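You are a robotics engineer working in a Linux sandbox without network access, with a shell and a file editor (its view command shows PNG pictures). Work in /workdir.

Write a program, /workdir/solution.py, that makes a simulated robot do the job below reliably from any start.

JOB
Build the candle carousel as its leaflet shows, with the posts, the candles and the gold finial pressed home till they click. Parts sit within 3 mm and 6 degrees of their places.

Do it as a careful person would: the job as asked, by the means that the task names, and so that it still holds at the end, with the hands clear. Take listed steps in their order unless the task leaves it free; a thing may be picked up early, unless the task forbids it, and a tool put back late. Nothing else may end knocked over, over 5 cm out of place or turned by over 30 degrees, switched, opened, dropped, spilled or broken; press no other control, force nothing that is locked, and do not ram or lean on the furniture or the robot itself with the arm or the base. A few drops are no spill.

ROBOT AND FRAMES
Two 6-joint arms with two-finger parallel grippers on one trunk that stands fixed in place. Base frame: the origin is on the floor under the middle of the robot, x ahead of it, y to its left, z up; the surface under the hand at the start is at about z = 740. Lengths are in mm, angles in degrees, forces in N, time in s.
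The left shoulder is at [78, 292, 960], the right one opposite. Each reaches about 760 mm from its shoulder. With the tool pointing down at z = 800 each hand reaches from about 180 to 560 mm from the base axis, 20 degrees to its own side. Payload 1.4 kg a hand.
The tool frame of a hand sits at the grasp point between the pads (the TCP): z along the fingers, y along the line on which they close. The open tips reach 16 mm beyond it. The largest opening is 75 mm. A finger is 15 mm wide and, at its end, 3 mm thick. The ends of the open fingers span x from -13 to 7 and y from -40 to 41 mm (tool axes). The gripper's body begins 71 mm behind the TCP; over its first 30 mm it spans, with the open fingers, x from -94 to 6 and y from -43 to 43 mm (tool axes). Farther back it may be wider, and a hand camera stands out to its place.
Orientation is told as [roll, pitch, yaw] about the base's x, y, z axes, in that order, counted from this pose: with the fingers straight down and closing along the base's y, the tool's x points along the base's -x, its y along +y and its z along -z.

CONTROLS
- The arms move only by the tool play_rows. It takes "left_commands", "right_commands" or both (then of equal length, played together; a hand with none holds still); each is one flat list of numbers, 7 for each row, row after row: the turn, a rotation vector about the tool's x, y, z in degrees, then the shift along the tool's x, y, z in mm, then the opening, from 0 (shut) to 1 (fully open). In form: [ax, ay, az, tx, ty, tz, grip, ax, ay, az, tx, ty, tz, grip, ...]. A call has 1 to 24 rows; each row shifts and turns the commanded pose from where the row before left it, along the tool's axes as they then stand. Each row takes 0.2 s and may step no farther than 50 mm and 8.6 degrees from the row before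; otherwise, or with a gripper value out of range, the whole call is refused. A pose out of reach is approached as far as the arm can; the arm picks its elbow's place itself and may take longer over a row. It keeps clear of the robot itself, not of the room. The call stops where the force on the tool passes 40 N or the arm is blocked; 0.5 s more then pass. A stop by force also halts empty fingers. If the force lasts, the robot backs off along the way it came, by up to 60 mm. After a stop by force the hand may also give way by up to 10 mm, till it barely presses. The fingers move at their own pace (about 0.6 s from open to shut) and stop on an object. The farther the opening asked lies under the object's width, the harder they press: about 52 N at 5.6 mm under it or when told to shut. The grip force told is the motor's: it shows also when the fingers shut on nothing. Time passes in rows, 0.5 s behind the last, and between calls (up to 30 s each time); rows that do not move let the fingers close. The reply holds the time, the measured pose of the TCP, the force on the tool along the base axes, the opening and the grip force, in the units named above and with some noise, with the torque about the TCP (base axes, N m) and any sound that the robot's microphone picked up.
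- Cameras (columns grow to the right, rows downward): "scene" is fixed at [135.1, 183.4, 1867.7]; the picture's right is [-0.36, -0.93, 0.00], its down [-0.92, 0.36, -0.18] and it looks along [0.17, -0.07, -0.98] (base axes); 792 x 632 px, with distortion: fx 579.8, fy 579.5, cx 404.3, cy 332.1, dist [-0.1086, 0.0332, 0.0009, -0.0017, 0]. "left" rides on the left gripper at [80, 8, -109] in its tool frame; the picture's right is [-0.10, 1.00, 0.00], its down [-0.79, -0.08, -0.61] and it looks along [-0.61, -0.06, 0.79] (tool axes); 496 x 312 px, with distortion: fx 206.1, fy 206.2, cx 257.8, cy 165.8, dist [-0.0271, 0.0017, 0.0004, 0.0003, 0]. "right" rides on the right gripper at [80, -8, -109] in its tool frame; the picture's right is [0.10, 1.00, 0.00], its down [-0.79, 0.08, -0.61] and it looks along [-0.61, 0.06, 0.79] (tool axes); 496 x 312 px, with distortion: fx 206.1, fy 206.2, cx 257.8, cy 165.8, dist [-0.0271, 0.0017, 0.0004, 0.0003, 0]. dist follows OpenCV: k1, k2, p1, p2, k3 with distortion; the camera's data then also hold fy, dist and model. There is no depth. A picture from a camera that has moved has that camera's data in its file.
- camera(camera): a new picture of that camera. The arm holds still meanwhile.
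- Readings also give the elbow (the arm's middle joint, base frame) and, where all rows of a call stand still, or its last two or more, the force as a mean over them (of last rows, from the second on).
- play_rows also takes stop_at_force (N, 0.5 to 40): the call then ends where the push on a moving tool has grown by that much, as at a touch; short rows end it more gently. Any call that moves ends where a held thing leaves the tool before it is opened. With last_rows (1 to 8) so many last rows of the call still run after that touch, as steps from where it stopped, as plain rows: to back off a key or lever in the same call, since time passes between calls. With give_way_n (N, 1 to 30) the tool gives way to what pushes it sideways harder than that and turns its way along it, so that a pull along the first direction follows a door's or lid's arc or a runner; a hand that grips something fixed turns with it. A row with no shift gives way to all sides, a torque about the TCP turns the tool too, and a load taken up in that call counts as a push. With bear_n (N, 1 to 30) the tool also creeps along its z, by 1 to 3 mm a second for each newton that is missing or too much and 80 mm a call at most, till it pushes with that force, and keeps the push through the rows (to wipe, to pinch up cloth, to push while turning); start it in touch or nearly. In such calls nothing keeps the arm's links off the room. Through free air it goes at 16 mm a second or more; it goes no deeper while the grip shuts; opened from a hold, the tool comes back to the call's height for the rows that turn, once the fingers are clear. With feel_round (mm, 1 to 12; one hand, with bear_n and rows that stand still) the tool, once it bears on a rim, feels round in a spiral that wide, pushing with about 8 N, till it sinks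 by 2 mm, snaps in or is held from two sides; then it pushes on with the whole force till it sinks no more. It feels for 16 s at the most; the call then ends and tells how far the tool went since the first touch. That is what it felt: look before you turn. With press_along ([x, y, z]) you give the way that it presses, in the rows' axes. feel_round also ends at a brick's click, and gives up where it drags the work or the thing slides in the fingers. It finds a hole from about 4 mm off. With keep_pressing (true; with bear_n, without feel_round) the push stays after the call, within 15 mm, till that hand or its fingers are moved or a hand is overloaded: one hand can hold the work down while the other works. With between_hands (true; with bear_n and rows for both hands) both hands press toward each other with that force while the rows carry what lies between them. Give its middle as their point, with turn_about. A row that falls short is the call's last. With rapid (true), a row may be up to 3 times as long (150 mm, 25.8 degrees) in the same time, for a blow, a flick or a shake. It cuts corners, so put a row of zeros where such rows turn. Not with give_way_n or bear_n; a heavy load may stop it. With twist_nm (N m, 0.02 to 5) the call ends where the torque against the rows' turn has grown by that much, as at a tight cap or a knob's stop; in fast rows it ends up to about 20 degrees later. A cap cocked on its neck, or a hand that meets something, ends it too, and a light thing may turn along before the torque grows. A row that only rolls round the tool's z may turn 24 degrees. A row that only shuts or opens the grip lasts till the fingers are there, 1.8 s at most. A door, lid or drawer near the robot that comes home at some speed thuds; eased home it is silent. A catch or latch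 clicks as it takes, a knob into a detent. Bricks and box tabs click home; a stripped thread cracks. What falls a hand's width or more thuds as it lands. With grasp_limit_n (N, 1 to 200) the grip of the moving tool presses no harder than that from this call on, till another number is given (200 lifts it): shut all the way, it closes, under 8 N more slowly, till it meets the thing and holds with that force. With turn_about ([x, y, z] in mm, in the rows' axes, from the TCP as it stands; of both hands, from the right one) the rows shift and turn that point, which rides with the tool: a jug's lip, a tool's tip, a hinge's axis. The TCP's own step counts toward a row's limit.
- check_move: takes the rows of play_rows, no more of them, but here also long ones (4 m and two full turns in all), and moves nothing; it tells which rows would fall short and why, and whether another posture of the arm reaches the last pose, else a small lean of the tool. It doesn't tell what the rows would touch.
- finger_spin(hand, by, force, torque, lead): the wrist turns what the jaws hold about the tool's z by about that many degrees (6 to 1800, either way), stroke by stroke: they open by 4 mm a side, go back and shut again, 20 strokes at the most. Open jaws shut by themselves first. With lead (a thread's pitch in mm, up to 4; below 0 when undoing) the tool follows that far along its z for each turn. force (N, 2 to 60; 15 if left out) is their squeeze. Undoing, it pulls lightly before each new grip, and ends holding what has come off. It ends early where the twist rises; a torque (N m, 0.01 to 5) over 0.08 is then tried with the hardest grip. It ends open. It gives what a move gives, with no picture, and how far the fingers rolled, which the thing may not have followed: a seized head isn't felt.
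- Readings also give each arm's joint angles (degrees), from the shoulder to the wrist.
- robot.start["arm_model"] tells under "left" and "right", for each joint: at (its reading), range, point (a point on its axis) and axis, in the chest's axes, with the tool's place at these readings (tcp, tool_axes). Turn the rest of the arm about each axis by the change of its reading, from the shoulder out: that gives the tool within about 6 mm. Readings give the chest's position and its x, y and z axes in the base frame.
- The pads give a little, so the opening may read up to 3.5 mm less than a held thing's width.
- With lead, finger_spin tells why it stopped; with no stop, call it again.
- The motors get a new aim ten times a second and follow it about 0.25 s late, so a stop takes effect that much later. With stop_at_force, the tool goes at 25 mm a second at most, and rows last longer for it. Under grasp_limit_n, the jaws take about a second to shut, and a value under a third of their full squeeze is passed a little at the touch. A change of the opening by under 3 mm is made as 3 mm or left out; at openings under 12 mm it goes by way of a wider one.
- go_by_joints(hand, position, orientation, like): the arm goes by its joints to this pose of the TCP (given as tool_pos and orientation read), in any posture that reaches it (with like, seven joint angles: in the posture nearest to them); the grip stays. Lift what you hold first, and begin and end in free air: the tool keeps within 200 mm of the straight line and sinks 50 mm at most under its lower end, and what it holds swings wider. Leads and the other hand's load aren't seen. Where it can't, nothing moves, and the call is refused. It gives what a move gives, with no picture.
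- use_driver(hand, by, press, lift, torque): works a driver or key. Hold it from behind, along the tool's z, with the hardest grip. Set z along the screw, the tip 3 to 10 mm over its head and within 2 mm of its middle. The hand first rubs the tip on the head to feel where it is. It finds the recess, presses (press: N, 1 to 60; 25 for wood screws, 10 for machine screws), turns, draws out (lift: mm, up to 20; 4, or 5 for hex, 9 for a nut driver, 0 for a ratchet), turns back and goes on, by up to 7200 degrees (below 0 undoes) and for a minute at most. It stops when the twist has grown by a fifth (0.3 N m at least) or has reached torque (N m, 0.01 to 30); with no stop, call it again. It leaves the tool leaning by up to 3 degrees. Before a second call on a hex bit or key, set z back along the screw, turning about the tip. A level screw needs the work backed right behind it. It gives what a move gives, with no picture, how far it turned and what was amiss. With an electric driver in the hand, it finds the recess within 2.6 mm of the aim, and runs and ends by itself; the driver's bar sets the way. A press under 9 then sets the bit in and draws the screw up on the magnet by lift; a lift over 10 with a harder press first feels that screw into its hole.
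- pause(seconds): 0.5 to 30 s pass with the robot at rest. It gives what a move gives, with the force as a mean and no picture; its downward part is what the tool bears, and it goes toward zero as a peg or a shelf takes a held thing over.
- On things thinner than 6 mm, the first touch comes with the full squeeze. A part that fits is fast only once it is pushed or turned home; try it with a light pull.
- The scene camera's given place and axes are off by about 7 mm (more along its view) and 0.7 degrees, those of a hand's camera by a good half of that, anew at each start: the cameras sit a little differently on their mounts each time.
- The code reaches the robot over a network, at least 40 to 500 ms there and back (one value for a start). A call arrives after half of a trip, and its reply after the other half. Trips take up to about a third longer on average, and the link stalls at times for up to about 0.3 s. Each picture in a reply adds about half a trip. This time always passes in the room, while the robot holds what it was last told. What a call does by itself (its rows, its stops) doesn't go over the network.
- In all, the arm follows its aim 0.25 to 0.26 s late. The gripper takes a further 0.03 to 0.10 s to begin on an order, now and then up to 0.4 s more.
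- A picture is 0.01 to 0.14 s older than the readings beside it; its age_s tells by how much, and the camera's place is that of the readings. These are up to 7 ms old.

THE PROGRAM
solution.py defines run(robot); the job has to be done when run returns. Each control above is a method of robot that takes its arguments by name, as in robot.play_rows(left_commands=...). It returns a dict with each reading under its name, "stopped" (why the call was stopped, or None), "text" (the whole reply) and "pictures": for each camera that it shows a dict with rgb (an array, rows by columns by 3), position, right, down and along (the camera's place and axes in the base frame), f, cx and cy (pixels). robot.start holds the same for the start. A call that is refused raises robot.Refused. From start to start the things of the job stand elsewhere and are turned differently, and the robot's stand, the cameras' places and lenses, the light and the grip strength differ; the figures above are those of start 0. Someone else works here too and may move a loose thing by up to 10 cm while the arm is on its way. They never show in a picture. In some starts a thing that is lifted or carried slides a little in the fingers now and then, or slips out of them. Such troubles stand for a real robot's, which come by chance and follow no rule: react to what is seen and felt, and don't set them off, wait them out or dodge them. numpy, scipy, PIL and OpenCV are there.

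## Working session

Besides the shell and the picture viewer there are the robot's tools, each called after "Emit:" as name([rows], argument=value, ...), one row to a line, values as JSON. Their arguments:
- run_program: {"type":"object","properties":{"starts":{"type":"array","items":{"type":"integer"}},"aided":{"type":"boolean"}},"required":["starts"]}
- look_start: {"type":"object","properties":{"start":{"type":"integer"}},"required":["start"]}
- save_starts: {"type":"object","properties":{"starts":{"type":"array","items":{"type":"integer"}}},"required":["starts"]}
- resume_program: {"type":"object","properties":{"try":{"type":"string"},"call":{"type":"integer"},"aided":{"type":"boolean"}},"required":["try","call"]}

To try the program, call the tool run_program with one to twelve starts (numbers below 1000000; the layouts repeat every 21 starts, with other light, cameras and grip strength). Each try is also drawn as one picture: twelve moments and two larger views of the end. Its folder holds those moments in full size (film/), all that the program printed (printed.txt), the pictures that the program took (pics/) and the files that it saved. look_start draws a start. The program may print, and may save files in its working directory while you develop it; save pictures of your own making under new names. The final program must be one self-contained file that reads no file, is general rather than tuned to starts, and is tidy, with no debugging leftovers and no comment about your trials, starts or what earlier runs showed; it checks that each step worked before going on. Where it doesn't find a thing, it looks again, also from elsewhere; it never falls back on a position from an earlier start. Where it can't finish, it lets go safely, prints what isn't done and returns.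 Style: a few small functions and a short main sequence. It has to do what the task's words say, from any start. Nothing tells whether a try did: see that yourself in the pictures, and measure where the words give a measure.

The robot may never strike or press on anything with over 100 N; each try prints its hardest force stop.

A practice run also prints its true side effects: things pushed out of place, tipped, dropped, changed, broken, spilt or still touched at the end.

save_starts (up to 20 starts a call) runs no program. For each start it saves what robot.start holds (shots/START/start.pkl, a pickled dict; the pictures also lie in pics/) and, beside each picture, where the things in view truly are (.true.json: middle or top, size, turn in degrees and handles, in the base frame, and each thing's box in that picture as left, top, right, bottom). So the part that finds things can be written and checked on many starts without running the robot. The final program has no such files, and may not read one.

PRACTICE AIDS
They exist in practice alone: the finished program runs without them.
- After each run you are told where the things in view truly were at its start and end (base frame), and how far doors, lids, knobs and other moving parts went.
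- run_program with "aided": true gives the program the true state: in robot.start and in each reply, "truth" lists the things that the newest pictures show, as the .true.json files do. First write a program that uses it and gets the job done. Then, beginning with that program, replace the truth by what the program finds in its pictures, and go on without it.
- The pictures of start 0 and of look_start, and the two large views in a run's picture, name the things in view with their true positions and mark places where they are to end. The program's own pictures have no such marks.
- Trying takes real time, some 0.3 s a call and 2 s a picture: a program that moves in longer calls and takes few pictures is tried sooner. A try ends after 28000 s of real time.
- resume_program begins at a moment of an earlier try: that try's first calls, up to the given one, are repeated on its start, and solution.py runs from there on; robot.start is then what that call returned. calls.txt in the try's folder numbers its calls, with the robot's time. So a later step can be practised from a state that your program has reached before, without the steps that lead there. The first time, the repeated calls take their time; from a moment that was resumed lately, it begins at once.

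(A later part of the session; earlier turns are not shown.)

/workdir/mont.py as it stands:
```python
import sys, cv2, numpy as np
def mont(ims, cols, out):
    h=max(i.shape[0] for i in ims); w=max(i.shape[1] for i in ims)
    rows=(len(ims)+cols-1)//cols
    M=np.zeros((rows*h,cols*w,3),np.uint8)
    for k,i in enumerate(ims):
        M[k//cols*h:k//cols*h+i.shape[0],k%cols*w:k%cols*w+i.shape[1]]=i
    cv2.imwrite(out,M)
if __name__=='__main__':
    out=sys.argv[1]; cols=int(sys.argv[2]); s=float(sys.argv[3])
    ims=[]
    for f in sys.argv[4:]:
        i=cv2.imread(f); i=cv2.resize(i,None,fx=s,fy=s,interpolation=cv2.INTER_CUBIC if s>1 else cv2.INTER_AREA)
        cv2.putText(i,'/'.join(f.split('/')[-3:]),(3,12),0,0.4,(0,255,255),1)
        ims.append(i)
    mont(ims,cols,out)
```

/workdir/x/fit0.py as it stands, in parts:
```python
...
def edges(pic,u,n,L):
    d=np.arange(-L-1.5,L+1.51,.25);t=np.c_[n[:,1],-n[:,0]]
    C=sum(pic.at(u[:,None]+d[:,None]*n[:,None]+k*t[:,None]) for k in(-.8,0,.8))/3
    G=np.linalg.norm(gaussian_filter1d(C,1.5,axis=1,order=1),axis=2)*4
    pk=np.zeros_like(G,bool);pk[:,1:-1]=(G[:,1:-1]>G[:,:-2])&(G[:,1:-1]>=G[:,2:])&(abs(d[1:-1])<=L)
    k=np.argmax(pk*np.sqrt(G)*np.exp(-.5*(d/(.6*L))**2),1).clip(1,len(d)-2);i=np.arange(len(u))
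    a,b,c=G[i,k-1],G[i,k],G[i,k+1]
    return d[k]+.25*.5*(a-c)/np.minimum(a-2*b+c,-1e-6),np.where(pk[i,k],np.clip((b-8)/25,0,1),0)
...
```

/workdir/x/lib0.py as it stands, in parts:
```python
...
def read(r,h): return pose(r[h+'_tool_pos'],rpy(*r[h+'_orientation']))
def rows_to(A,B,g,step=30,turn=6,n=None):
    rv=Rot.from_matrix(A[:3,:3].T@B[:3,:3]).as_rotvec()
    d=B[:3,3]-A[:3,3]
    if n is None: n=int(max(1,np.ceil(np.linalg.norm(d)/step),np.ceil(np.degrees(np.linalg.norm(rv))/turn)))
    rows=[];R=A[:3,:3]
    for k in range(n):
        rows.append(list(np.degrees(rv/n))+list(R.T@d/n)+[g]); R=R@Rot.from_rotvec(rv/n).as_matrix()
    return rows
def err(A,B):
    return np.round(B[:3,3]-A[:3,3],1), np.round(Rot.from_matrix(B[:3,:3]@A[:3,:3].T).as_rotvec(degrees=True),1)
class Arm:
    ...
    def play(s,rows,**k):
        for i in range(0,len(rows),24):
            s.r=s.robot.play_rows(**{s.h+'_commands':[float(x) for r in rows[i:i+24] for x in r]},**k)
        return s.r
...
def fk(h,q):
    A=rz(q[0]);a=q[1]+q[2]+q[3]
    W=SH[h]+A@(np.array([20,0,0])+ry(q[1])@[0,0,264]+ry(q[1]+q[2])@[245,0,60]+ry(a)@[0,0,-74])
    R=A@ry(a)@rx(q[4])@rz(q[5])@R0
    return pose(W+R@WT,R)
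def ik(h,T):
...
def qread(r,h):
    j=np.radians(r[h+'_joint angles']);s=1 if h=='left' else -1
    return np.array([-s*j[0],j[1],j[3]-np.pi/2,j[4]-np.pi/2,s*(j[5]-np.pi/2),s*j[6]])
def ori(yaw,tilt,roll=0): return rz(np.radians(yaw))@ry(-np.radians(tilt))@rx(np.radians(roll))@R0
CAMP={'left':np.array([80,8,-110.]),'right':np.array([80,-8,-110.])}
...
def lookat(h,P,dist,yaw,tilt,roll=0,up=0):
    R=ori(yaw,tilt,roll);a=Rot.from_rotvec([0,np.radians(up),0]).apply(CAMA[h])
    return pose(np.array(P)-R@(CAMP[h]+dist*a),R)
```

View /workdir/v/col.png

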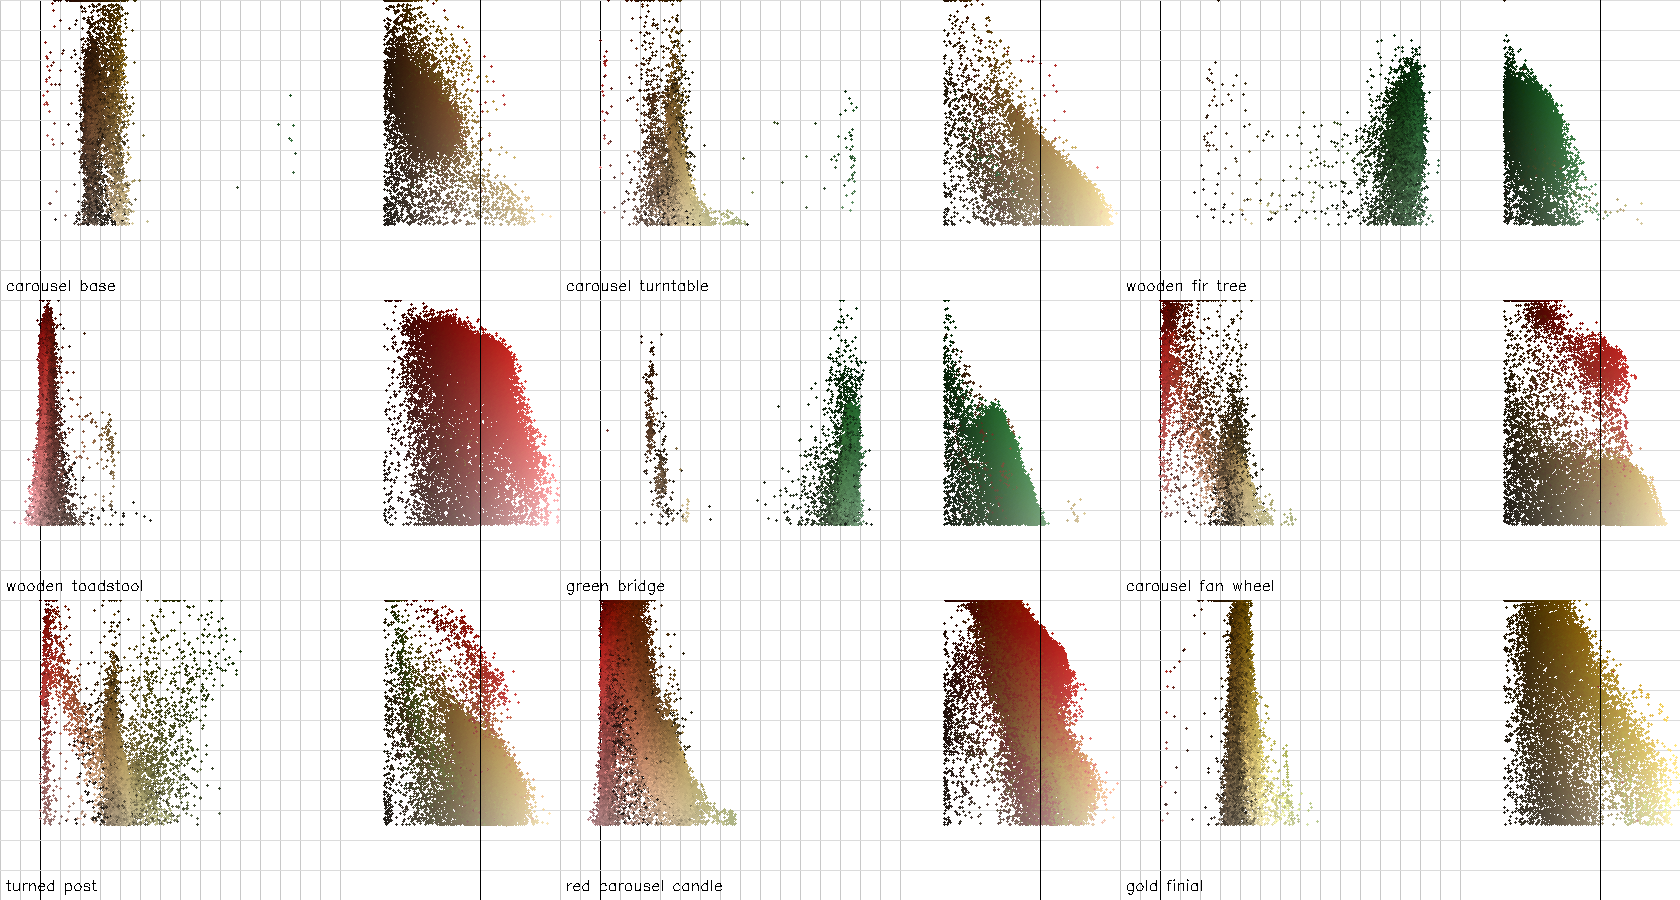

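```bash
cd /workdir; mkdir -p src; cat > src/a_geom.py <<'E'
import cv2
import numpy as np
from scipy.ndimage import gaussian_filter1d
from scipy.spatial import ConvexHull

TABLE = 740.0
UP = np.array([0.0, 0.0, 1.0])
DEG = np.pi / 180


# ---------------------------------------------------------------- poses

def turn(vector):
    return cv2.Rodrigues(np.array(vector, float))[0]


def turn_of(R):
    return cv2.Rodrigues(np.ascontiguousarray(R))[0].ravel() if np.trace(R) < 2.99 else \
        np.array([R[2, 1] - R[1, 2], R[0, 2] - R[2, 0], R[1, 0] - R[0, 1]]) / 2


def rx(a):
    return turn([a, 0, 0])


def ry(a):
    return turn([0, a, 0])


def rz(a):
    return turn([0, 0, a])


def pose(p, R=np.eye(3)):
    T = np.eye(4)
    T[:3, :3], T[:3, 3] = R, p
    return T


def inv(T):
    return pose(-T[:3, :3].T @ T[:3, 3], T[:3, :3].T)


def carry(T, points):
    return np.asarray(points) @ T[:3, :3].T + T[:3, 3]


def nudged(T, v):
    """T shifted by v[:3] and turned about its origin by v[3:], both along the parent's axes."""
    return pose(T[:3, 3] + v[:3], turn(v[3:]) @ T[:3, :3])


def gap(A, B):
    """The nudge that takes pose A to pose B."""
    return np.r_[B[:3, 3] - A[:3, 3], turn_of(B[:3, :3] @ A[:3, :3].T)]


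def lifted(T, height):
    return pose(T[:3, 3] + height * UP, T[:3, :3])


def unit(v):
    return v / (np.linalg.norm(v, axis=-1, keepdims=True) + 1e-12)


def swing(a, b):
    """The smallest rotation that takes direction a to direction b."""
    axis = np.cross(a, b)
    return turn(unit(axis) * np.arctan2(np.linalg.norm(axis), a @ b))
E
cat > src/b_shape.py <<'E'


# ---------------------------------------------------------------- shapes

RED, GREEN, WALNUT, PINE, BRASS, BLACK, HOLE, PALE, PLAIN = range(9)


class Shape:
    """Turned bodies (x, y, profile of (r, z, paint)) and convex bodies (corners, paint).

    A profile runs from below, round the outside, to the top. PLAIN surfaces hide what lies
    behind them, but their own outline is not looked for."""

    def __init__(self, lathes=(), hulls=()):
        self.cones = np.array([(x, y, *a[:2], *b[:2], a[2]) for x, y, profile in lathes
                               for a, b in zip(profile, profile[1:])], float).reshape(-1, 7)
        self.hulls, rims = [], []
        for corners, paint in hulls:
            hull = ConvexHull(np.array(corners, float))
            self.hulls.append((np.unique(hull.equations.round(5), axis=0), paint))
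            for face, corner_ids in enumerate(hull.simplices):
                for k in range(3):
                    flat = hull.equations[face, :3] @ hull.equations[hull.neighbors[face, k], :3] > 0.9999
                    if not flat and paint != PLAIN:
                        a, b, c = hull.points[np.roll(corner_ids, -k - 1)]
                        rims.append(np.r_[a, b, c, hull.equations[face, :3], paint])
        self.rims = np.array(rims).reshape(-1, 13)
        ring = np.array([(1, 0), (0, 1), (-1, 0), (0, -1)])
        self.extent = np.vstack([np.c_[c[:2] + c[k] * ring, np.full(4, c[k + 1])] for c in self.cones for k in (2, 4)]
                                + [np.array(corners, float) for corners, _ in hulls])
        self.middle = (self.extent.min(0) + self.extent.max(0)) / 2
        self.radius = np.linalg.norm(self.extent - self.middle, axis=1).max()

    def cast(self, eye, rays):
        """For unit rays from the eye: distance to the first surface, its paint and its normal."""
        far, paint, normal = np.full(len(rays), np.inf), np.full(len(rays), -1), np.zeros((len(rays), 3))
        if len(self.cones):
            x, y, r0, z0, r1, z1, paints = self.cones.T
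            rise = np.where(abs(z1 - z0) < 0.01, 0.01, z1 - z0)
            slope = (r1 - r0) / rise
            ox, oy, r, dr = eye[0] - x, eye[1] - y, r0 + slope * (eye[2] - z0), slope * rays[:, 2:]
            a = 1 - rays[:, 2:] ** 2 - dr * dr
            b = ox * rays[:, :1] + oy * rays[:, 1:2] - r * dr
            root = b * b - a * (ox * ox + oy * oy - r * r)
            t = (-b - np.sign(rise) * np.sqrt(abs(root))) / np.where(a == 0, 1e-12, a)
            along = (eye[2] + t * rays[:, 2:] - z0) / rise
            t[(root < 0) | (t < 0) | (along < 0) | (along > 1)] = np.inf
            k, far = t.argmin(1), t.min(1)
            hit = np.isfinite(far)
            k = k[hit]
            outward = unit(eye[:2] + far[hit, None] * rays[hit, :2] - self.cones[k, :2])
            paint[hit], normal[hit] = paints[k], unit(np.c_[outward * rise[k, None], (r0 - r1)[k]])
        for planes, hull_paint in self.hulls:
            rate = rays @ planes[:, :3].T
            t = -(planes[:, :3] @ eye + planes[:, 3]) / np.where(rate == 0, 1e-12, rate)
            enter = np.where(rate < 0, t, -np.inf)
            near = enter.max(1)
            hit = (near > 0) & (near < np.where(rate >= 0, t, np.inf).min(1)) & (near < far - 0.05)
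            far[hit], paint[hit], normal[hit] = near[hit], hull_paint, planes[enter[hit].argmax(1), :3]
        return far, paint, normal

    def borders(self, eye, step):
        """Points on the borders of the surfaces that face the eye: place, tangent, inward direction."""
        found = [np.zeros((0, 9))]
        for x, y, r0, z0, r1, z1, paint in self.cones:
            if paint == PLAIN:
                continue
            dr, dz = r1 - r0, z1 - z0
            distance, bearing = np.hypot(eye[0] - x, eye[1] - y), np.arctan2(eye[1] - y, eye[0] - x)
            for r, z, way in ((r0, z0, 1), (r1, z1, -1)):
                a = np.linspace(0, 2 * np.pi, max(8, int(2 * np.pi * r / step)) if r > 0 else 0, endpoint=False)
                a = a[dz * (distance * np.cos(a - bearing) - r) - dr * (eye[2] - z) > 0]
                c, s, one = np.cos(a), np.sin(a), np.ones(len(a))
                found.append(np.c_[x + r * c, y + r * s, z * one, -s, c, 0 * one, way * np.c_[dr * c, dr * s, dz * one]])
            grazing = (r0 + dr / dz * (eye[2] - z0)) / distance if dz > 0 else 1
            count = round(np.hypot(dr, dz) / step)
            if abs(grazing) < 1 and count:
                t = (np.arange(count)[:, None] + 0.5) / count
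                for side in (-1, 1):
                    c, s = np.cos(bearing + side * np.arccos(grazing)), np.sin(bearing + side * np.arccos(grazing))
                    line = np.array([dr * c, dr * s, dz])
                    found.append(np.c_[[x + r0 * c, y + r0 * s, z0] + t * line,
                                       np.tile(np.r_[line, side * s, -side * c, 0], (count, 1))])
        for a, b, c, normal in self.rims[:, :12].reshape(-1, 4, 3):
            count = round(np.linalg.norm(b - a) / step)
            if normal @ (eye - a) > 0 and count:
                t = (np.arange(count)[:, None] + 0.5) / count
                found.append(np.c_[a + t * (b - a), np.tile(np.r_[b - a, c - a], (count, 1))])
        found = np.vstack(found)
        return found[:, :3], unit(found[:, 3:6]), unit(found[:, 6:])
E
cat > src/d_vision.py <<'E'


# ---------------------------------------------------------------- pictures

def ramp(x, low, high):
    return np.clip((x - low) / (high - low), 0, 1)


class Picture:
    """A picture, balanced on the grey table, with a map for each paint of how well the pixels match it."""

    def __init__(self, data):
        self.focal = np.array([data["f"], data.get("fy", data["f"])])
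        self.centre = np.array([data["cx"], data["cy"]])
        self.lens = np.array(data.get("dist", np.zeros(5)), float)
        left, _, right = np.linalg.svd(np.array([data["right"], data["down"], data["along"]]).T)
        self.stated = pose(data["position"], left @ right)
        self.size = np.array(data["rgb"].shape[1::-1])
        rgb = data["rgb"].astype(np.float32)
        self.rgb = rgb / self.table_grey(rgb)
        hue, sat, val = cv2.split(cv2.cvtColor(self.rgb, cv2.COLOR_RGB2HSV))
        hue = (hue + 60) % 360 - 60
        yellow = ramp(hue, 27, 33) * ramp(hue, 68, 55)
        self.paints = np.array([
            ramp(hue, -22, -12) * ramp(hue, 19, 11) * ramp(sat, 0.3, 0.55) * ramp(val, 0.1, 0.25),
            ramp(hue, 60, 90) * ramp(hue, 175, 155) * ramp(sat, 0.12, 0.28) * ramp(val * sat, 0.02, 0.06),
            ramp(hue, 8, 16) * ramp(hue, 37, 31) * ramp(sat, 0.2, 0.38) * ramp(val, 1.05, 0.85) * ramp(val, 0.04, 0.1),
            yellow * ramp(sat, 0.1, 0.22) * ramp(sat + 0.4 * val, 1.15, 1.0) * ramp(val, 0.35, 0.65),
            yellow * ramp(sat + 0.4 * val, 0.75, 1.0) * ramp(val, 0.15, 0.4),
            ramp(val, 0.5, 0.25) * ramp(val * sat, 0.16, 0.07),
            ramp(val, 1.0, 0.0),
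            ramp(sat, 0.3, 0.15) * ramp(val, 0.3, 0.55),
        ], np.float32)

    def table_grey(self, rgb):
        spots = np.mgrid[200:660:10, -500:600:10, TABLE:TABLE + 1].reshape(3, -1).T
        spots = carry(inv(self.stated), spots)
        pixels = self.project(spots[spots[:, 2] > 30])
        pixels = pixels[self.inside(pixels)].astype(int)
        for colours in (rgb[pixels[:, 1], pixels[:, 0]], rgb.reshape(-1, 3)[::7]):
            grey = colours[(colours.max(1) > 85) & (np.ptp(colours, axis=1) < 0.24 * colours.max(1))]
            if len(grey) > 60:
                return np.median(grey, axis=0)
        return np.float32([170, 170, 170])

    def project(self, points):
        """Pixels of points that are given in the camera's frame."""
        x, y = (points[:, :2] / np.maximum(points[:, 2:], 1)).T
        k1, k2, p1, p2, _ = self.lens
        r = np.minimum(x * x + y * y, 4)
        scale = 1 + k1 * r + k2 * r * r
        return np.c_[x * scale + 2 * p1 * x * y + p2 * (r + 2 * x * x),
                     y * scale + 2 * p2 * x * y + p1 * (r + 2 * y * y)] * self.focal + self.centre

    def rays(self, pixels):
        flat = (np.array(pixels, float).reshape(-1, 1, 2) - self.centre) / self.focal
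        flat = cv2.undistortPoints(flat, np.eye(3), self.lens).reshape(-1, 2)
        return unit(np.c_[flat, np.ones(len(flat))])

    def inside(self, pixels, margin=1):
        return ((pixels >= margin) & (pixels <= self.size - 1 - margin)).all(-1)


def look_up(image, pixels, how=cv2.INTER_LINEAR):
    pixels = pixels.astype(np.float32)
    return cv2.remap(image, pixels[..., 0], pixels[..., 1], how, borderMode=cv2.BORDER_REPLICATE)


def first_hit(bodies, rays):
    """Distance, paint and normal of what rays from the camera meet among (shape, pose in the camera)."""
    far, paint, normal = np.full(len(rays), np.inf), np.full(len(rays), -1), np.zeros((len(rays), 3))
    for shape, T in bodies:
        middle = carry(T, shape.middle)
        near = np.flatnonzero(middle @ middle - np.maximum(rays @ middle, 0) ** 2 < shape.radius ** 2)
        if len(near):
            t, p, n = shape.cast(inv(T)[:3, 3], rays[near] @ T[:3, :3])
            hit = t < far[near]
            far[near[hit]], paint[near[hit]], normal[near[hit]] = t[hit], p[hit], n[hit] @ T[:3, :3].T
    return far, paint, normal


class Outline:
    """The edges that a shape at pose T in the camera should show among the other bodies."""

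    def __init__(self, picture, shape, T, others=(), up=None, spacing=2.5):
        step = spacing * np.linalg.norm(carry(T, shape.middle)) / picture.focal[0]
        points, tangents, inward = shape.borders(inv(T)[:3, 3], step)
        seen = carry(T, points)
        keep = picture.inside(picture.project(seen), 3) & (seen[:, 2] > 15)
        points, seen = points[keep], seen[keep]
        tangents, inward = tangents[keep] @ T[:3, :3].T, inward[keep] @ T[:3, :3].T
        rays, distance = unit(seen), np.linalg.norm(seen, axis=1)
        out = unit(np.cross(rays, tangents))
        out *= -np.sign((out * inward).sum(1, keepdims=True)) / picture.focal[0]
        far, paint, normal = first_hit([(shape, T)], unit(rays - 0.1 * out))
        _, beyond, beyond_normal = first_hit([(shape, T), *others], unit(rays + 0.1 * out))
        shade = (beyond_normal - normal) @ (T[:3, 2] if up is None else up)
        keep = (abs(far - distance) < 3) & (paint != PLAIN) & ((beyond != paint) | (shade > 0.7))
        for side in (-1.5, 2.5):
            keep &= first_hit(others, unit(rays + side * out))[0] > distance - 1
        self.points, self.shaded = points[keep], (beyond == paint)[keep]
        self.paint = np.where(self.shaded, HOLE, paint[keep])
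        self.pixels = picture.project(seen[keep])
        along = unit(picture.project((seen + 0.1 * tangents)[keep]) - self.pixels)
        across = np.c_[along[:, 1], -along[:, 0]]
        self.normals = across * np.sign((across * (picture.project((seen + distance[:, None] * out)[keep])
                                                   - self.pixels)).sum(1, keepdims=True))

    def contrast(self, picture, pixels, reach):
        """How much better the picture matches each edge's paint just inside these pixels than outside."""
        result = np.zeros(pixels.shape[:2], np.float32)
        for paint in np.unique(self.paint):
            ours = self.paint == paint
            offset = reach * self.normals[ours, None]
            image = -picture.rgb[..., 1] if paint == HOLE else picture.paints[paint]
            step = look_up(image, pixels[ours] - offset) - look_up(image, pixels[ours] + offset)
            result[ours] = np.clip(step * (4 if paint == HOLE else 1.5), -1, 1)
        return result

    def candidates(self, picture, reach, count=4):
        """For each edge point the likeliest edges along its normal: offsets in pixels, and qualities."""
        offsets = np.arange(-reach - 1.5, reach + 1.6, 0.25)
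        lines = self.pixels[:, None] + offsets[:, None] * self.normals[:, None]
        aside = np.c_[self.normals[:, 1], -self.normals[:, 0]][:, None]
        colours = sum(look_up(picture.rgb, lines + k * aside, cv2.INTER_CUBIC) for k in (-0.7, 0, 0.7)) / 3
        slope = 4 * np.linalg.norm(gaussian_filter1d(colours, 1.5, axis=1, order=1), axis=2)
        before, here, after = slope[:, :-2], slope[:, 1:-1], slope[:, 2:]
        quality = ((here > before) & (here >= after)) * ramp(here, 0.03, 0.16) \
            * np.maximum(self.contrast(picture, lines[:, 1:-1], 1.3), 0)
        exact = offsets[1:-1] + 0.125 * (before - after) / np.minimum(before - 2 * here + after, -1e-9)
        best = np.argsort(-quality, axis=1)[:, :count]
        quality = np.take_along_axis(quality, best, 1)
        return np.where(quality > 0, np.take_along_axis(exact, best, 1), 0), quality

    def rates(self, picture, T):
        """Pixels that each edge point moves along its normal per unit of nudge to T."""
        arms = self.points @ T[:3, :3].T
        seen = arms + T[:3, 3]
        shift = np.array([((picture.project(seen + 0.1 * axis) - picture.project(seen)) * self.normals).sum(1) * 10
                          for axis in np.eye(3)]).T
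        return np.c_[shift, np.cross(arms, shift)]
E
cat > src/e_fit.py <<'E'


def slide_to_match(picture, outline, T, spread):
    """T, changed within its spread so that the whole outline moves to where it matches the picture best."""
    arm = outline.points.mean(0) @ T[:3, :3].T
    here = picture.project((T[:3, 3] + arm)[None])[0]
    moves = np.array([picture.project((T[:3, 3] + arm + v[:3] + np.cross(v[3:], arm))[None])[0] - here
                      for v in np.eye(6) * 1e-3]).T * 1e3
    in_picture = moves @ spread @ moves.T + np.eye(2) * 0.5
    reach = np.minimum(3.5 * np.sqrt(np.diag(in_picture)), 70).astype(int)
    if reach.max() < 4:
        return T
    stride = 1 if reach.prod() < 400 else 2
    shifts = np.mgrid[-reach[0]:reach[0] + 1:stride, -reach[1]:reach[1] + 1:stride].reshape(2, -1).T
    cost = (shifts @ np.linalg.inv(in_picture) * shifts).sum(1)
    shifts, cost = shifts[cost < 14], cost[cost < 14]
    match = outline.contrast(picture, outline.pixels[:, None] + shifts, 2.0).mean(0)
    best = shifts[np.argmax(match - 0.008 * cost)]
    return nudged(T, spread @ moves.T @ np.linalg.solve(in_picture, best))


def fit_outline(picture, shape, expected, spread, others=(), up=None):
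    """Fits a shape that is expected at a pose in the camera, with this covariance, to the picture's edges.

    Gives None if too little is in view; else the pose, the edges' information matrix and gradient at that
    pose, and the share of the expected edges that was found."""
    outline = Outline(picture, shape, expected, others, up, 4.0)
    if len(outline.points) < 8:
        return None
    T = slide_to_match(picture, outline, expected, spread)
    prior = np.linalg.inv(spread + np.diag([1e-3] * 3 + [1e-7] * 3))
    rates = outline.rates(picture, expected)
    doubt = np.sqrt(np.percentile((rates @ spread * rates).sum(1), 80))
    for reach, widths in ((9, (4, 3, 2.2)), (5, (2.2, 1.6, 1.2)), (3, (1.2, 0.9, 0.7)), (2, (0.6, 0.5, 0.45))):
        if widths[0] > max(2 * doubt, 1.3):
            continue
        outline = Outline(picture, shape, T, others, up)
        if len(outline.points) < 12:
            return None
        offsets, quality = outline.candidates(picture, reach)
        rates = np.c_[outline.rates(picture, T), ~outline.shaded]
        off, step = np.r_[gap(expected, T), 0], np.zeros(7)
        stiffness = np.diag([0.0] * 6 + [1 / EDGE_BIAS ** 2])
        stiffness[:6, :6] = prior
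        for width in np.repeat(widths, 2):
            belief = quality * np.exp(-0.5 * ((offsets - (rates @ step)[:, None]) / width) ** 2)
            belief /= belief.sum(1, keepdims=True) + 0.25
            weight = 1 / (max(width, EDGE_NOISE) ** 2 * (1 + belief.sum() / EDGE_COUNT))
            information = weight * (rates.T * belief.sum(1)) @ rates
            pull = weight * rates.T @ (belief * offsets).sum(1)
            step = np.linalg.solve(information + stiffness, pull - stiffness @ off)
        T = nudged(T, step[:6])
    pull -= information[:, :6] @ step[:6]
    share = information[:6, 6] / (information[6, 6] + stiffness[6, 6])
    found = (belief.sum(1) > 0.4).mean()
    return T, information[:6, :6] - np.outer(share, information[6, :6]), pull[:6] - share * pull[6], found


EDGE_NOISE, EDGE_BIAS, EDGE_COUNT = 0.45, 0.2, 60
E
cat > x/dev.py <<'E'
import sys,glob,pickle,json,inspect,os
os.environ['OMP_NUM_THREADS']=os.environ['OPENBLAS_NUM_THREADS']='1'
sys.path[:0]=['/workdir','/workdir/x']
for f in sorted(glob.glob('/workdir/src/*.py')): exec(compile(open(f).read(),f,'exec'))
from mont import mont
from scipy.spatial import cKDTree
np.set_printoptions(precision=2,suppress=True,linewidth=170)
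def defaults(f): return {k:v.default for k,v in inspect.signature(f).parameters.items()}
def truth(s):
    th={}
    for c in ('scene','left','right'):
        for t in json.load(open(f'/workdir/shots/{s}/pics/000_{c}.true.json'))['things']: th[(t['name'],tuple(t['centre']))]=t
    return list(th.values())
def start(s): return pickle.load(open(f'/workdir/shots/{s}/start.pkl','rb'))
def cov(t,r): return np.diag(np.r_[np.ones(3)*t,np.ones(3)*r*DEG]**2)
def draw(pic,shape,T,others=(),box=500,pad=10,up=None):
    o=Outline(pic,shape,T,others,up);u=o.pixels
    if not len(u): return np.zeros((50,50,3),np.uint8)
    x0,y0=np.maximum(u.min(0).astype(int)-pad,0);x1,y1=np.minimum(u.max(0).astype(int)+pad,pic.size)
    s=min(box/(x1-x0),box/(y1-y0),9)
    im=cv2.resize(np.clip(pic.rgb[y0:y1,x0:x1,::-1]*170,0,255).astype(np.uint8),None,fx=s,fy=s,interpolation=cv2.INTER_CUBIC)
    d,q=o.candidates(pic,2);ok=((abs(d)<.7)&(q>.2)).any(1)
    for p,k in zip(u,ok): cv2.circle(im,tuple((((p-[x0,y0]+.5)*s-.5)*16).astype(int)),18,(255,255,0) if k else (255,0,255),-1,cv2.LINE_AA,4)
    return cv2.rotate(im,cv2.ROTATE_180) if pic.size[0]==496 else im
def joint(build,P,free,views,widths=(1.5,1.2,1,.8,.6,.5,.4,.4),psig=2.,quiet=False):
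    """views: list of dict(pic,T,others,sig)"""
    P=dict(P);P0=dict(P);n=len(free)
    for v in views: v.setdefault('T0',v['T'])
    for w in widths:
        sh=build(**P);alt=[build(**{**P,k:P[k]+.02}) for k in free]
        A=np.eye(n)/psig**2;b=np.array([P0[k]-P[k] for k in free])/psig**2;keep=[];E=[]
        for v in views:
            pic,T=v['pic'],v['T'];o=Outline(pic,sh,T,v.get('others',()),v.get('up'))
            d,q=o.candidates(pic,3);J=o.rates(pic,T);eye=inv(T)[:3,3];step=2.5*np.linalg.norm(carry(T,sh.middle))/pic.focal[0]
            K=[]
            for a in alt:
                X=a.borders(eye,step)[0];dist,i=cKDTree(X).query(o.points)
                K.append(((pic.project(carry(T,X[i]))-o.pixels)*o.normals).sum(1)/.02*(dist<.06))
            K=np.array(K).T.reshape(len(d),n);bel=q*np.exp(-.5*(d/w)**2);bel/=bel.sum(1,keepdims=True)+.25;W=bel.sum(1)/w**2;r=(bel*d).sum(1)/w**2
            pr=np.linalg.inv(v.get('sig',cov(10,3)));H=(J.T*W)@J+pr;g=J.T@r-pr@gap(v['T0'],T);B=(K.T*W)@J;Hi=np.linalg.inv(H)
            A+=(K.T*W)@K-B@Hi@B.T;b+=K.T@r-B@Hi@g;keep.append((Hi,g,B));E.append(((bel*d*d).sum(),bel.sum(),(bel.sum(1)>.4).sum(),len(d)))
        x=np.linalg.solve(A,b)
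        for k,y in zip(free,x): P[k]+=y
        for v,(Hi,g,B) in zip(views,keep): v['T']=nudged(v['T'],Hi@(g-B.T@x))
    E=np.sum(E,0);sd=np.sqrt(np.diag(np.linalg.inv(A)))
    if not quiet: print('rms %.3f found %.2f'%(np.sqrt(E[0]/E[1]),E[2]/E[3]),' '.join(f'{k}={P[k]:.2f}'+(f'~{s:.1f}' if s>.15 else '') for k,s in zip(free,sd)))
    return P
E
cat > x/m3.py <<'E'
from dev import *
import lib0,time
log=pickle.load(open('/workdir/runs/005_start1/log.pkl','rb'))
def base(R=105,z1=4,z2=10,rt=99,zt=19,sd=77,sr=13.8,si=9,sz=31,cd=86,ca=45,cr=10.5,ci=7.3,cz=29,wr=11,wz=23,pr=2.5):
    S=[(0,0,[(R-2,0,PLAIN),(R,z1,WALNUT),(R,z2,WALNUT),(rt,zt,WALNUT),(0,zt,0)]),(0,0,[(wr,zt,PLAIN),(wr,wz,BRASS),(pr,wz,PLAIN),(pr,52,PLAIN),(0,57,0)])]
    for s in(1,-1):
        S.append((s*sd,0,[(sr,zt,PINE),(sr,sz,PINE),(si,sz,HOLE),(si,zt,PLAIN),(0,zt+.1,0)]))
        for t in(1,-1): S.append((s*cd*np.cos(np.radians(ca)),t*cd*np.sin(np.radians(ca)),[(cr,zt,PLAIN),(cr,cz,BRASS),(ci,cz,PLAIN),(ci,zt,PLAIN),(0,zt+.1,0)]))
    return Shape(S)
def rough(h,pic,l):
    Tt=inv(pic.stated)@lib0.read(l['read'],h)
    return [(Shape(hulls=[([(x,s*y,z) for x,y,z in [(8,35,18),(-14,35,18),(8,43,18),(-14,43,18),(8,35,-60),(8,64,-60),(-60,35,-60),(-60,60,-60)]],PLAIN) for s in(1,-1)]+[([(x,y,z) for x in(-90,8) for y in(-50,50) for z in(-55,-110)],PLAIN)]),Tt)]
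if __name__=='__main__':
    P=defaults(base);V=[]
    for s in (1,3,15,17,18,6):
        p=Picture(start(s)['pictures']['scene']);t=[t for t in truth(s) if t['name']=='carousel base'][0]
        T,_,_,f=fit_outline(p,base(**P),inv(p.stated)@pose(t['centre'][:2]+[740],rz(t['yaw']*DEG)),cov(15,.8));V.append(dict(pic=p,T=T,sig=cov(15,.8)))
    P=joint(base,P,'sd sr si sz cd ca cr ci cz wr wz zt'.split(),V)
    TB=pose([507,104,740],rz(np.radians(-86)))
    idx=[3,4,5,6,7,8,9,10,11,12]+list(range(21,28))
    for i in idx:
        l=log[i];p=Picture(l['pic']);T0=inv(p.stated)@TB;oth=rough(l['h'],p,l);t=time.time()
        T,_,_,f=fit_outline(p,base(**P),T0,cov(15,4),oth);V.append(dict(pic=p,T=T,others=oth));print(round(f,2),round(time.time()-t,2),end='; ')
    P=joint(base,P,'z1 z2 rt zt sd sr si sz cd ca cr ci cz wr wz'.split(),V)
    ims=[]
    for i,v in zip(idx,V[6:]):
        p=v['pic'];T=v['T'];l=log[i];Tt=lib0.read(l['read'],l['h']);E=gap(np.eye(4),inv(Tt)@TB@inv(T)@inv(p.stated)@Tt);print(i,l['h'],np.degrees(lib0.qread(l['read'],l['h'])).round(),E[:3].round(1),np.degrees(E[3:]).round(1))
        if i in (3,4,8,9,10,25): ims.append(draw(p,base(**P),T,v['others']))
    mont(ims,3,'/workdir/v/a.png');pickle.dump((P,idx,[v['T'] for v in V[6:]]),open('/workdir/x/basefit.pkl','wb'))
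E
time python3 x/m3.py
```

```text
rms 0.234 found 0.86 sd=77.09 sr=13.78 si=9.03 sz=32.51 cd=83.96 ca=46.90 cr=10.57 ci=7.22 cz=30.08 wr=11.67 wz=24.31~0.2 zt=19.75
0.92 0.06; 0.9 0.06; 0.86 0.06; 0.9 0.06; 0.88 0.06; 0.91 0.09; 0.89 0.09; 0.81 0.1; 0.9 0.09; 0.87 0.09; 0.91 0.06; 0.84 0.07; 0.93 0.06; 0.92 0.06; 0.91 0.1; 0.79 0.1; 0.82 0.09; rms 0.257 found 0.87 z1=3.83~0.3 z2=5.42~0.3 rt=99.44 zt=16.99~0.3 sd=76.97 sr=13.72 si=9.01 sz=29.98~0.3 cd=83.76 ca=46.94 cr=10.57 ci=7.19 cz=27.76~0.3 wr=11.84 wz=21.92~0.3
3 left [-22.  55. -52.  -3.  -0.  -3.] [-11.9  -5.4  -4.4] [-4.5 -5.3  4.9]
4 left [-22.  20.  12. -51.  -1.  -3.] [-6.6 -4.8 -1.5] [-3.7 -3.7  5. ]
5 left [-21.  11.  38. -83.  -2.  -3.] [-8.7 -3.9 -4. ] [-3.3 -3.6  4.8]
6 left [-29.  21.   9. -48.   9.  28.] [-3.6 -5.9 -2.9] [-1.1 -5.4  4.3]
7 left [-35.  29.  -4. -36.  17.  58.] [ 1.5 -6.5 -3.9] [ 1.5 -5.5  3.8]
8 left [-23.  69. -63.  -4.   0.  -1.] [-21.3  -8.9 -17.1] [-4.4 -8.5  5. ]
9 left [-23.  35.   2. -57.  -0.  -2.] [32.4 -7.2 10.3] [-3.3  1.4  5.4]
10 left [-23.  27.  25. -86.  -1.  -2.] [-7.8 -7.  -4.8] [-3.1 -3.8  5. ]
11 left [-20.  34.   1. -54.  -8. -23.] [-9.6 -5.2 -1.1] [-4.7 -2.   5.6]
12 left [-24.  45. -20. -33.   6.  34.] [-0.8 -6.2 -0.5] [-0.8 -5.4  4.6]
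21 right [ 41.  44. -28. -36.  -1.  -2.] [ 4.9 -9.2 14.6] [1.7 4.1 3.1]
22 right [ 42.  32.   8. -74.  -1.  -2.] [ 9.1 -9.7 15.8] [1.5 4.1 2.9]
23 right [ 47.  49. -36. -31. -10. -30.] [ -1.5 -12.1  17.2] [3.2 3.  2.4]
24 right [ 35.  53. -45. -26.  11.  33.] [ 9.9  0.1 12.9] [-0.8  4.   3.6]
25 right [ 41.  66. -56. -31.  -0.  -1.] [  8.9 -10.3  13.7] [1.5 4.2 3.1]
26 right [ 42.  48. -11. -71.  -1.  -2.] [-10.  -10.3  11.1] [1.5 1.7 2.8]
27 right [ 38.  49. -21. -57.  11.  19.] [11.1 -4.  12.8] [0.1 4.3 3.5]
real	0m12.303s
user	0m11.784s
sys	0m0.453s
```

View /workdir/v/a.png

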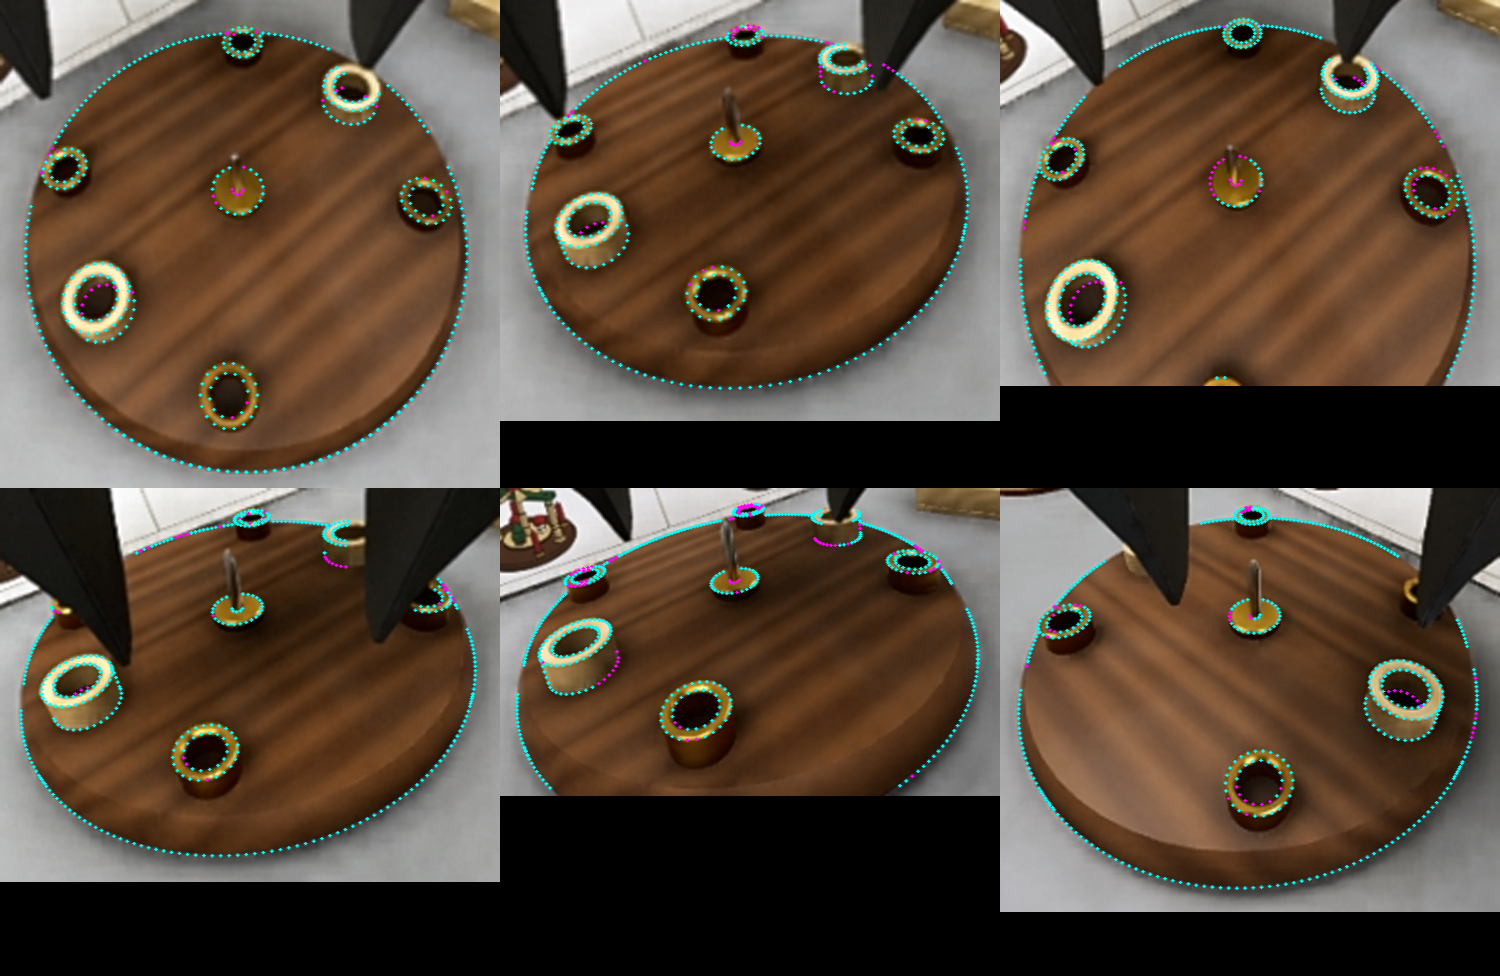

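```bash
cd /workdir; cat > x/m4.py <<'E'
from m3 import *
from scipy.optimize import least_squares
P,idx,Ts=pickle.load(open('/workdir/x/basefit.pkl','rb'))
TB=pose([507,104,740],rz(np.radians(-86)))
print([(i,log[i]['pic']['age_s']) for i in idx])
for h in('left','right'):
    D=[]
    for i,T in zip(idx,Ts):
        l=log[i]
        if l['h']!=h: continue
        p=Picture(l['pic']);Tt=lib0.read(l['read'],h)
        D.append((i,Tt,p.stated,TB@inv(T)))
    ms=np.array([gap(inv(D[0][1])@D[0][2],inv(d[1])@d[2]) for d in D]);M=nudged(inv(D[0][1])@D[0][2],np.median(ms,0));print('mount spread',(ms-np.median(ms,0)).std(0)*[1,1,1,57,57,57])
    Q=[lib0.ik(h,d[2]@inv(M)) for d in D]
    def res(v,all=False):
        r=[]
        for d,q in zip(D,Q):
            if d[0] in(8,9,26) and not all: continue
            Tt=lib0.fk(h,q+v[:6]*DEG);g=gap(Tt,d[3]@inv(nudged(M,v[6:]*[1,1,1,DEG,DEG,DEG])));r.append(np.r_[g[:3],g[3:]/DEG*4])
        return np.array(r) if all else np.r_[np.ravel(r),v[:6]/3*.5,v[6:9]/3*.5,v[9:]/.3*.5]
    r=least_squares(res,np.zeros(12));print(h,r.x);print(np.c_[[d[0] for d in D],res(r.x,True)/[1,1,1,4,4,4]])
E
python3 x/m4.py
```

```text
[(3, 0.048), (4, 0.031), (5, 0.055), (6, 0.052), (7, 0.039), (8, 0.039), (9, 0.05), (10, 0.04), (11, 0.03), (12, 0.054), (21, 0.032), (22, 0.052), (23, 0.039), (24, 0.03), (25, 0.037), (26, 0.047), (27, 0.024)]
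mount spread [2.02 0.12 0.91 0.05 0.51 0.03]
left [-2.64 -2.56  3.3  -4.56  3.88 -2.61 -0.35 -0.18  2.34 -0.47 -0.29  0.03]
[[  3.     0.22   0.33   1.78  -0.7   -1.21   0.17]
 [  4.     0.2   -0.48   0.79   0.12   0.19   0.13]
 [  5.     1.18  -1.13   2.43   0.38   0.26   0.1 ]
 [  6.     0.48  -0.48   0.81  -0.13   0.02  -0.03]
 [  7.    -0.17  -0.36  -0.89  -0.02  -0.02  -0.  ]
 [  8.     6.72  -4.69  12.85  -2.15  -3.85  -0.17]
 [  9.   -30.22  13.72 -26.89   2.39   4.94  -0.17]
 [ 10.    -0.6   -0.56  -0.72   0.36   0.08  -0.1 ]
 [ 11.    -1.82  -0.21  -0.88   0.28   0.09  -0.06]
 [ 12.    -1.44   3.02  -3.02  -0.3    0.17   0.  ]]
mount spread [0.51 0.18 0.43 0.11 0.16 0.02]
right [-0.92  1.79 -1.14  3.15 -1.07 -2.17 -8.9   1.32  6.83 -0.03  0.37  0.  ]
[[21.    0.52  0.01  0.3  -0.11 -0.04 -0.16]
 [22.    0.33 -0.97 -2.86  0.1   0.12  0.06]
 [23.    0.49  1.26 -0.13 -0.01 -0.06 -0.05]
 [24.   -0.16  0.73  0.63  0.03 -0.12  0.11]
 [25.   -0.44 -1.04  1.47 -0.03  0.04 -0.07]
 [26.   11.24  8.54 13.02  1.63 -1.78  0.13]
 [27.   -0.03  0.51  0.38 -0.05  0.09  0.16]]
```

```bash
cd /workdir; cat x/lib0.py > solution.py; cat >> solution.py <<'E'
def run(robot):
    L=Arm(robot,'left');R=Arm(robot,'right');log=[]
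    rng=np.random.default_rng(1)
    b=[t for t in robot.start['truth'] if t['name']=='carousel base'][0];B=np.array(b['centre'][:2]+[760])
    def snap(A,tag,c=None):
        r=robot.camera(camera=c or A.h)
        log.append(dict(tag=tag,h=A.h,read={k:v for k,v in A.r.items() if k not in('truth','pictures','text')},pic=r['pictures'][c or A.h],cmd=A.cmd.copy(),base=b))
    def go(A,T,still=2):
        rows=rows_to(A.cmd,T,A.g,25,5)
        c=robot.check_move(**{A.h+'_commands':[float(x) for r in rows[:24] for x in r]})['text']
        if 'every row' not in c: print(c);return False
        A.play(rows+[[0]*6+[A.g]]*still);A.cmd=T.copy()
        e=err(T,read(A.r,A.h))
        if np.linalg.norm(e[0])>15: print(A.r['text'].split('chest axes')[1])
        return True
    for A,sg in((L,1),(R,-1)):
        h=A.h;az=np.degrees(np.arctan2(B[1]-300*sg,B[0]-60))
        go(A,pose([330,B[1]+sg*120,960],ori(az,15)))
        n=0;k=0
        while n<22 and k<3000:
            k+=1
            T=lookat(h,B+np.r_[rng.uniform(-20,20,2),0],rng.uniform(210,380),az+rng.uniform(-60,60),rng.uniform(-5,50),rng.uniform(-20,20),up=rng.uniform(8,20))
            q=ik(h,T)
            if q is None or T[2,3]<(850 if h=='left' else 925) or (T@np.r_[CAMP[h],1])[2]<(880 if h=='left' else 940) or (T@np.r_[CAMP[h],1])[0]<230 or T[0,3]>B[0]+10 or q[2]<-np.radians(60): continue
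            if h=='left' and T[2,3]<960 and max(T[1,3],(T@np.r_[CAMP[h],1])[1])>B[1]+150: continue
            A.g=[1,1,.75,.5,.3,.15,0][n%7]
            if not go(A,T,0 if n<4 else 2): continue
            n+=1
            if n<=4:
                snap(A,'quick');A.r=robot.pause(seconds=1)
            snap(A,'still')
        A.g=1
        go(A,pose([330,B[1]+sg*120,1000],ori(az,15)))
        go(A,pose([300,sg*400,1000],ori(0,10)))
    pickle.dump(log,open('log.pkl','wb'))
E
```

```text
(no output)
```

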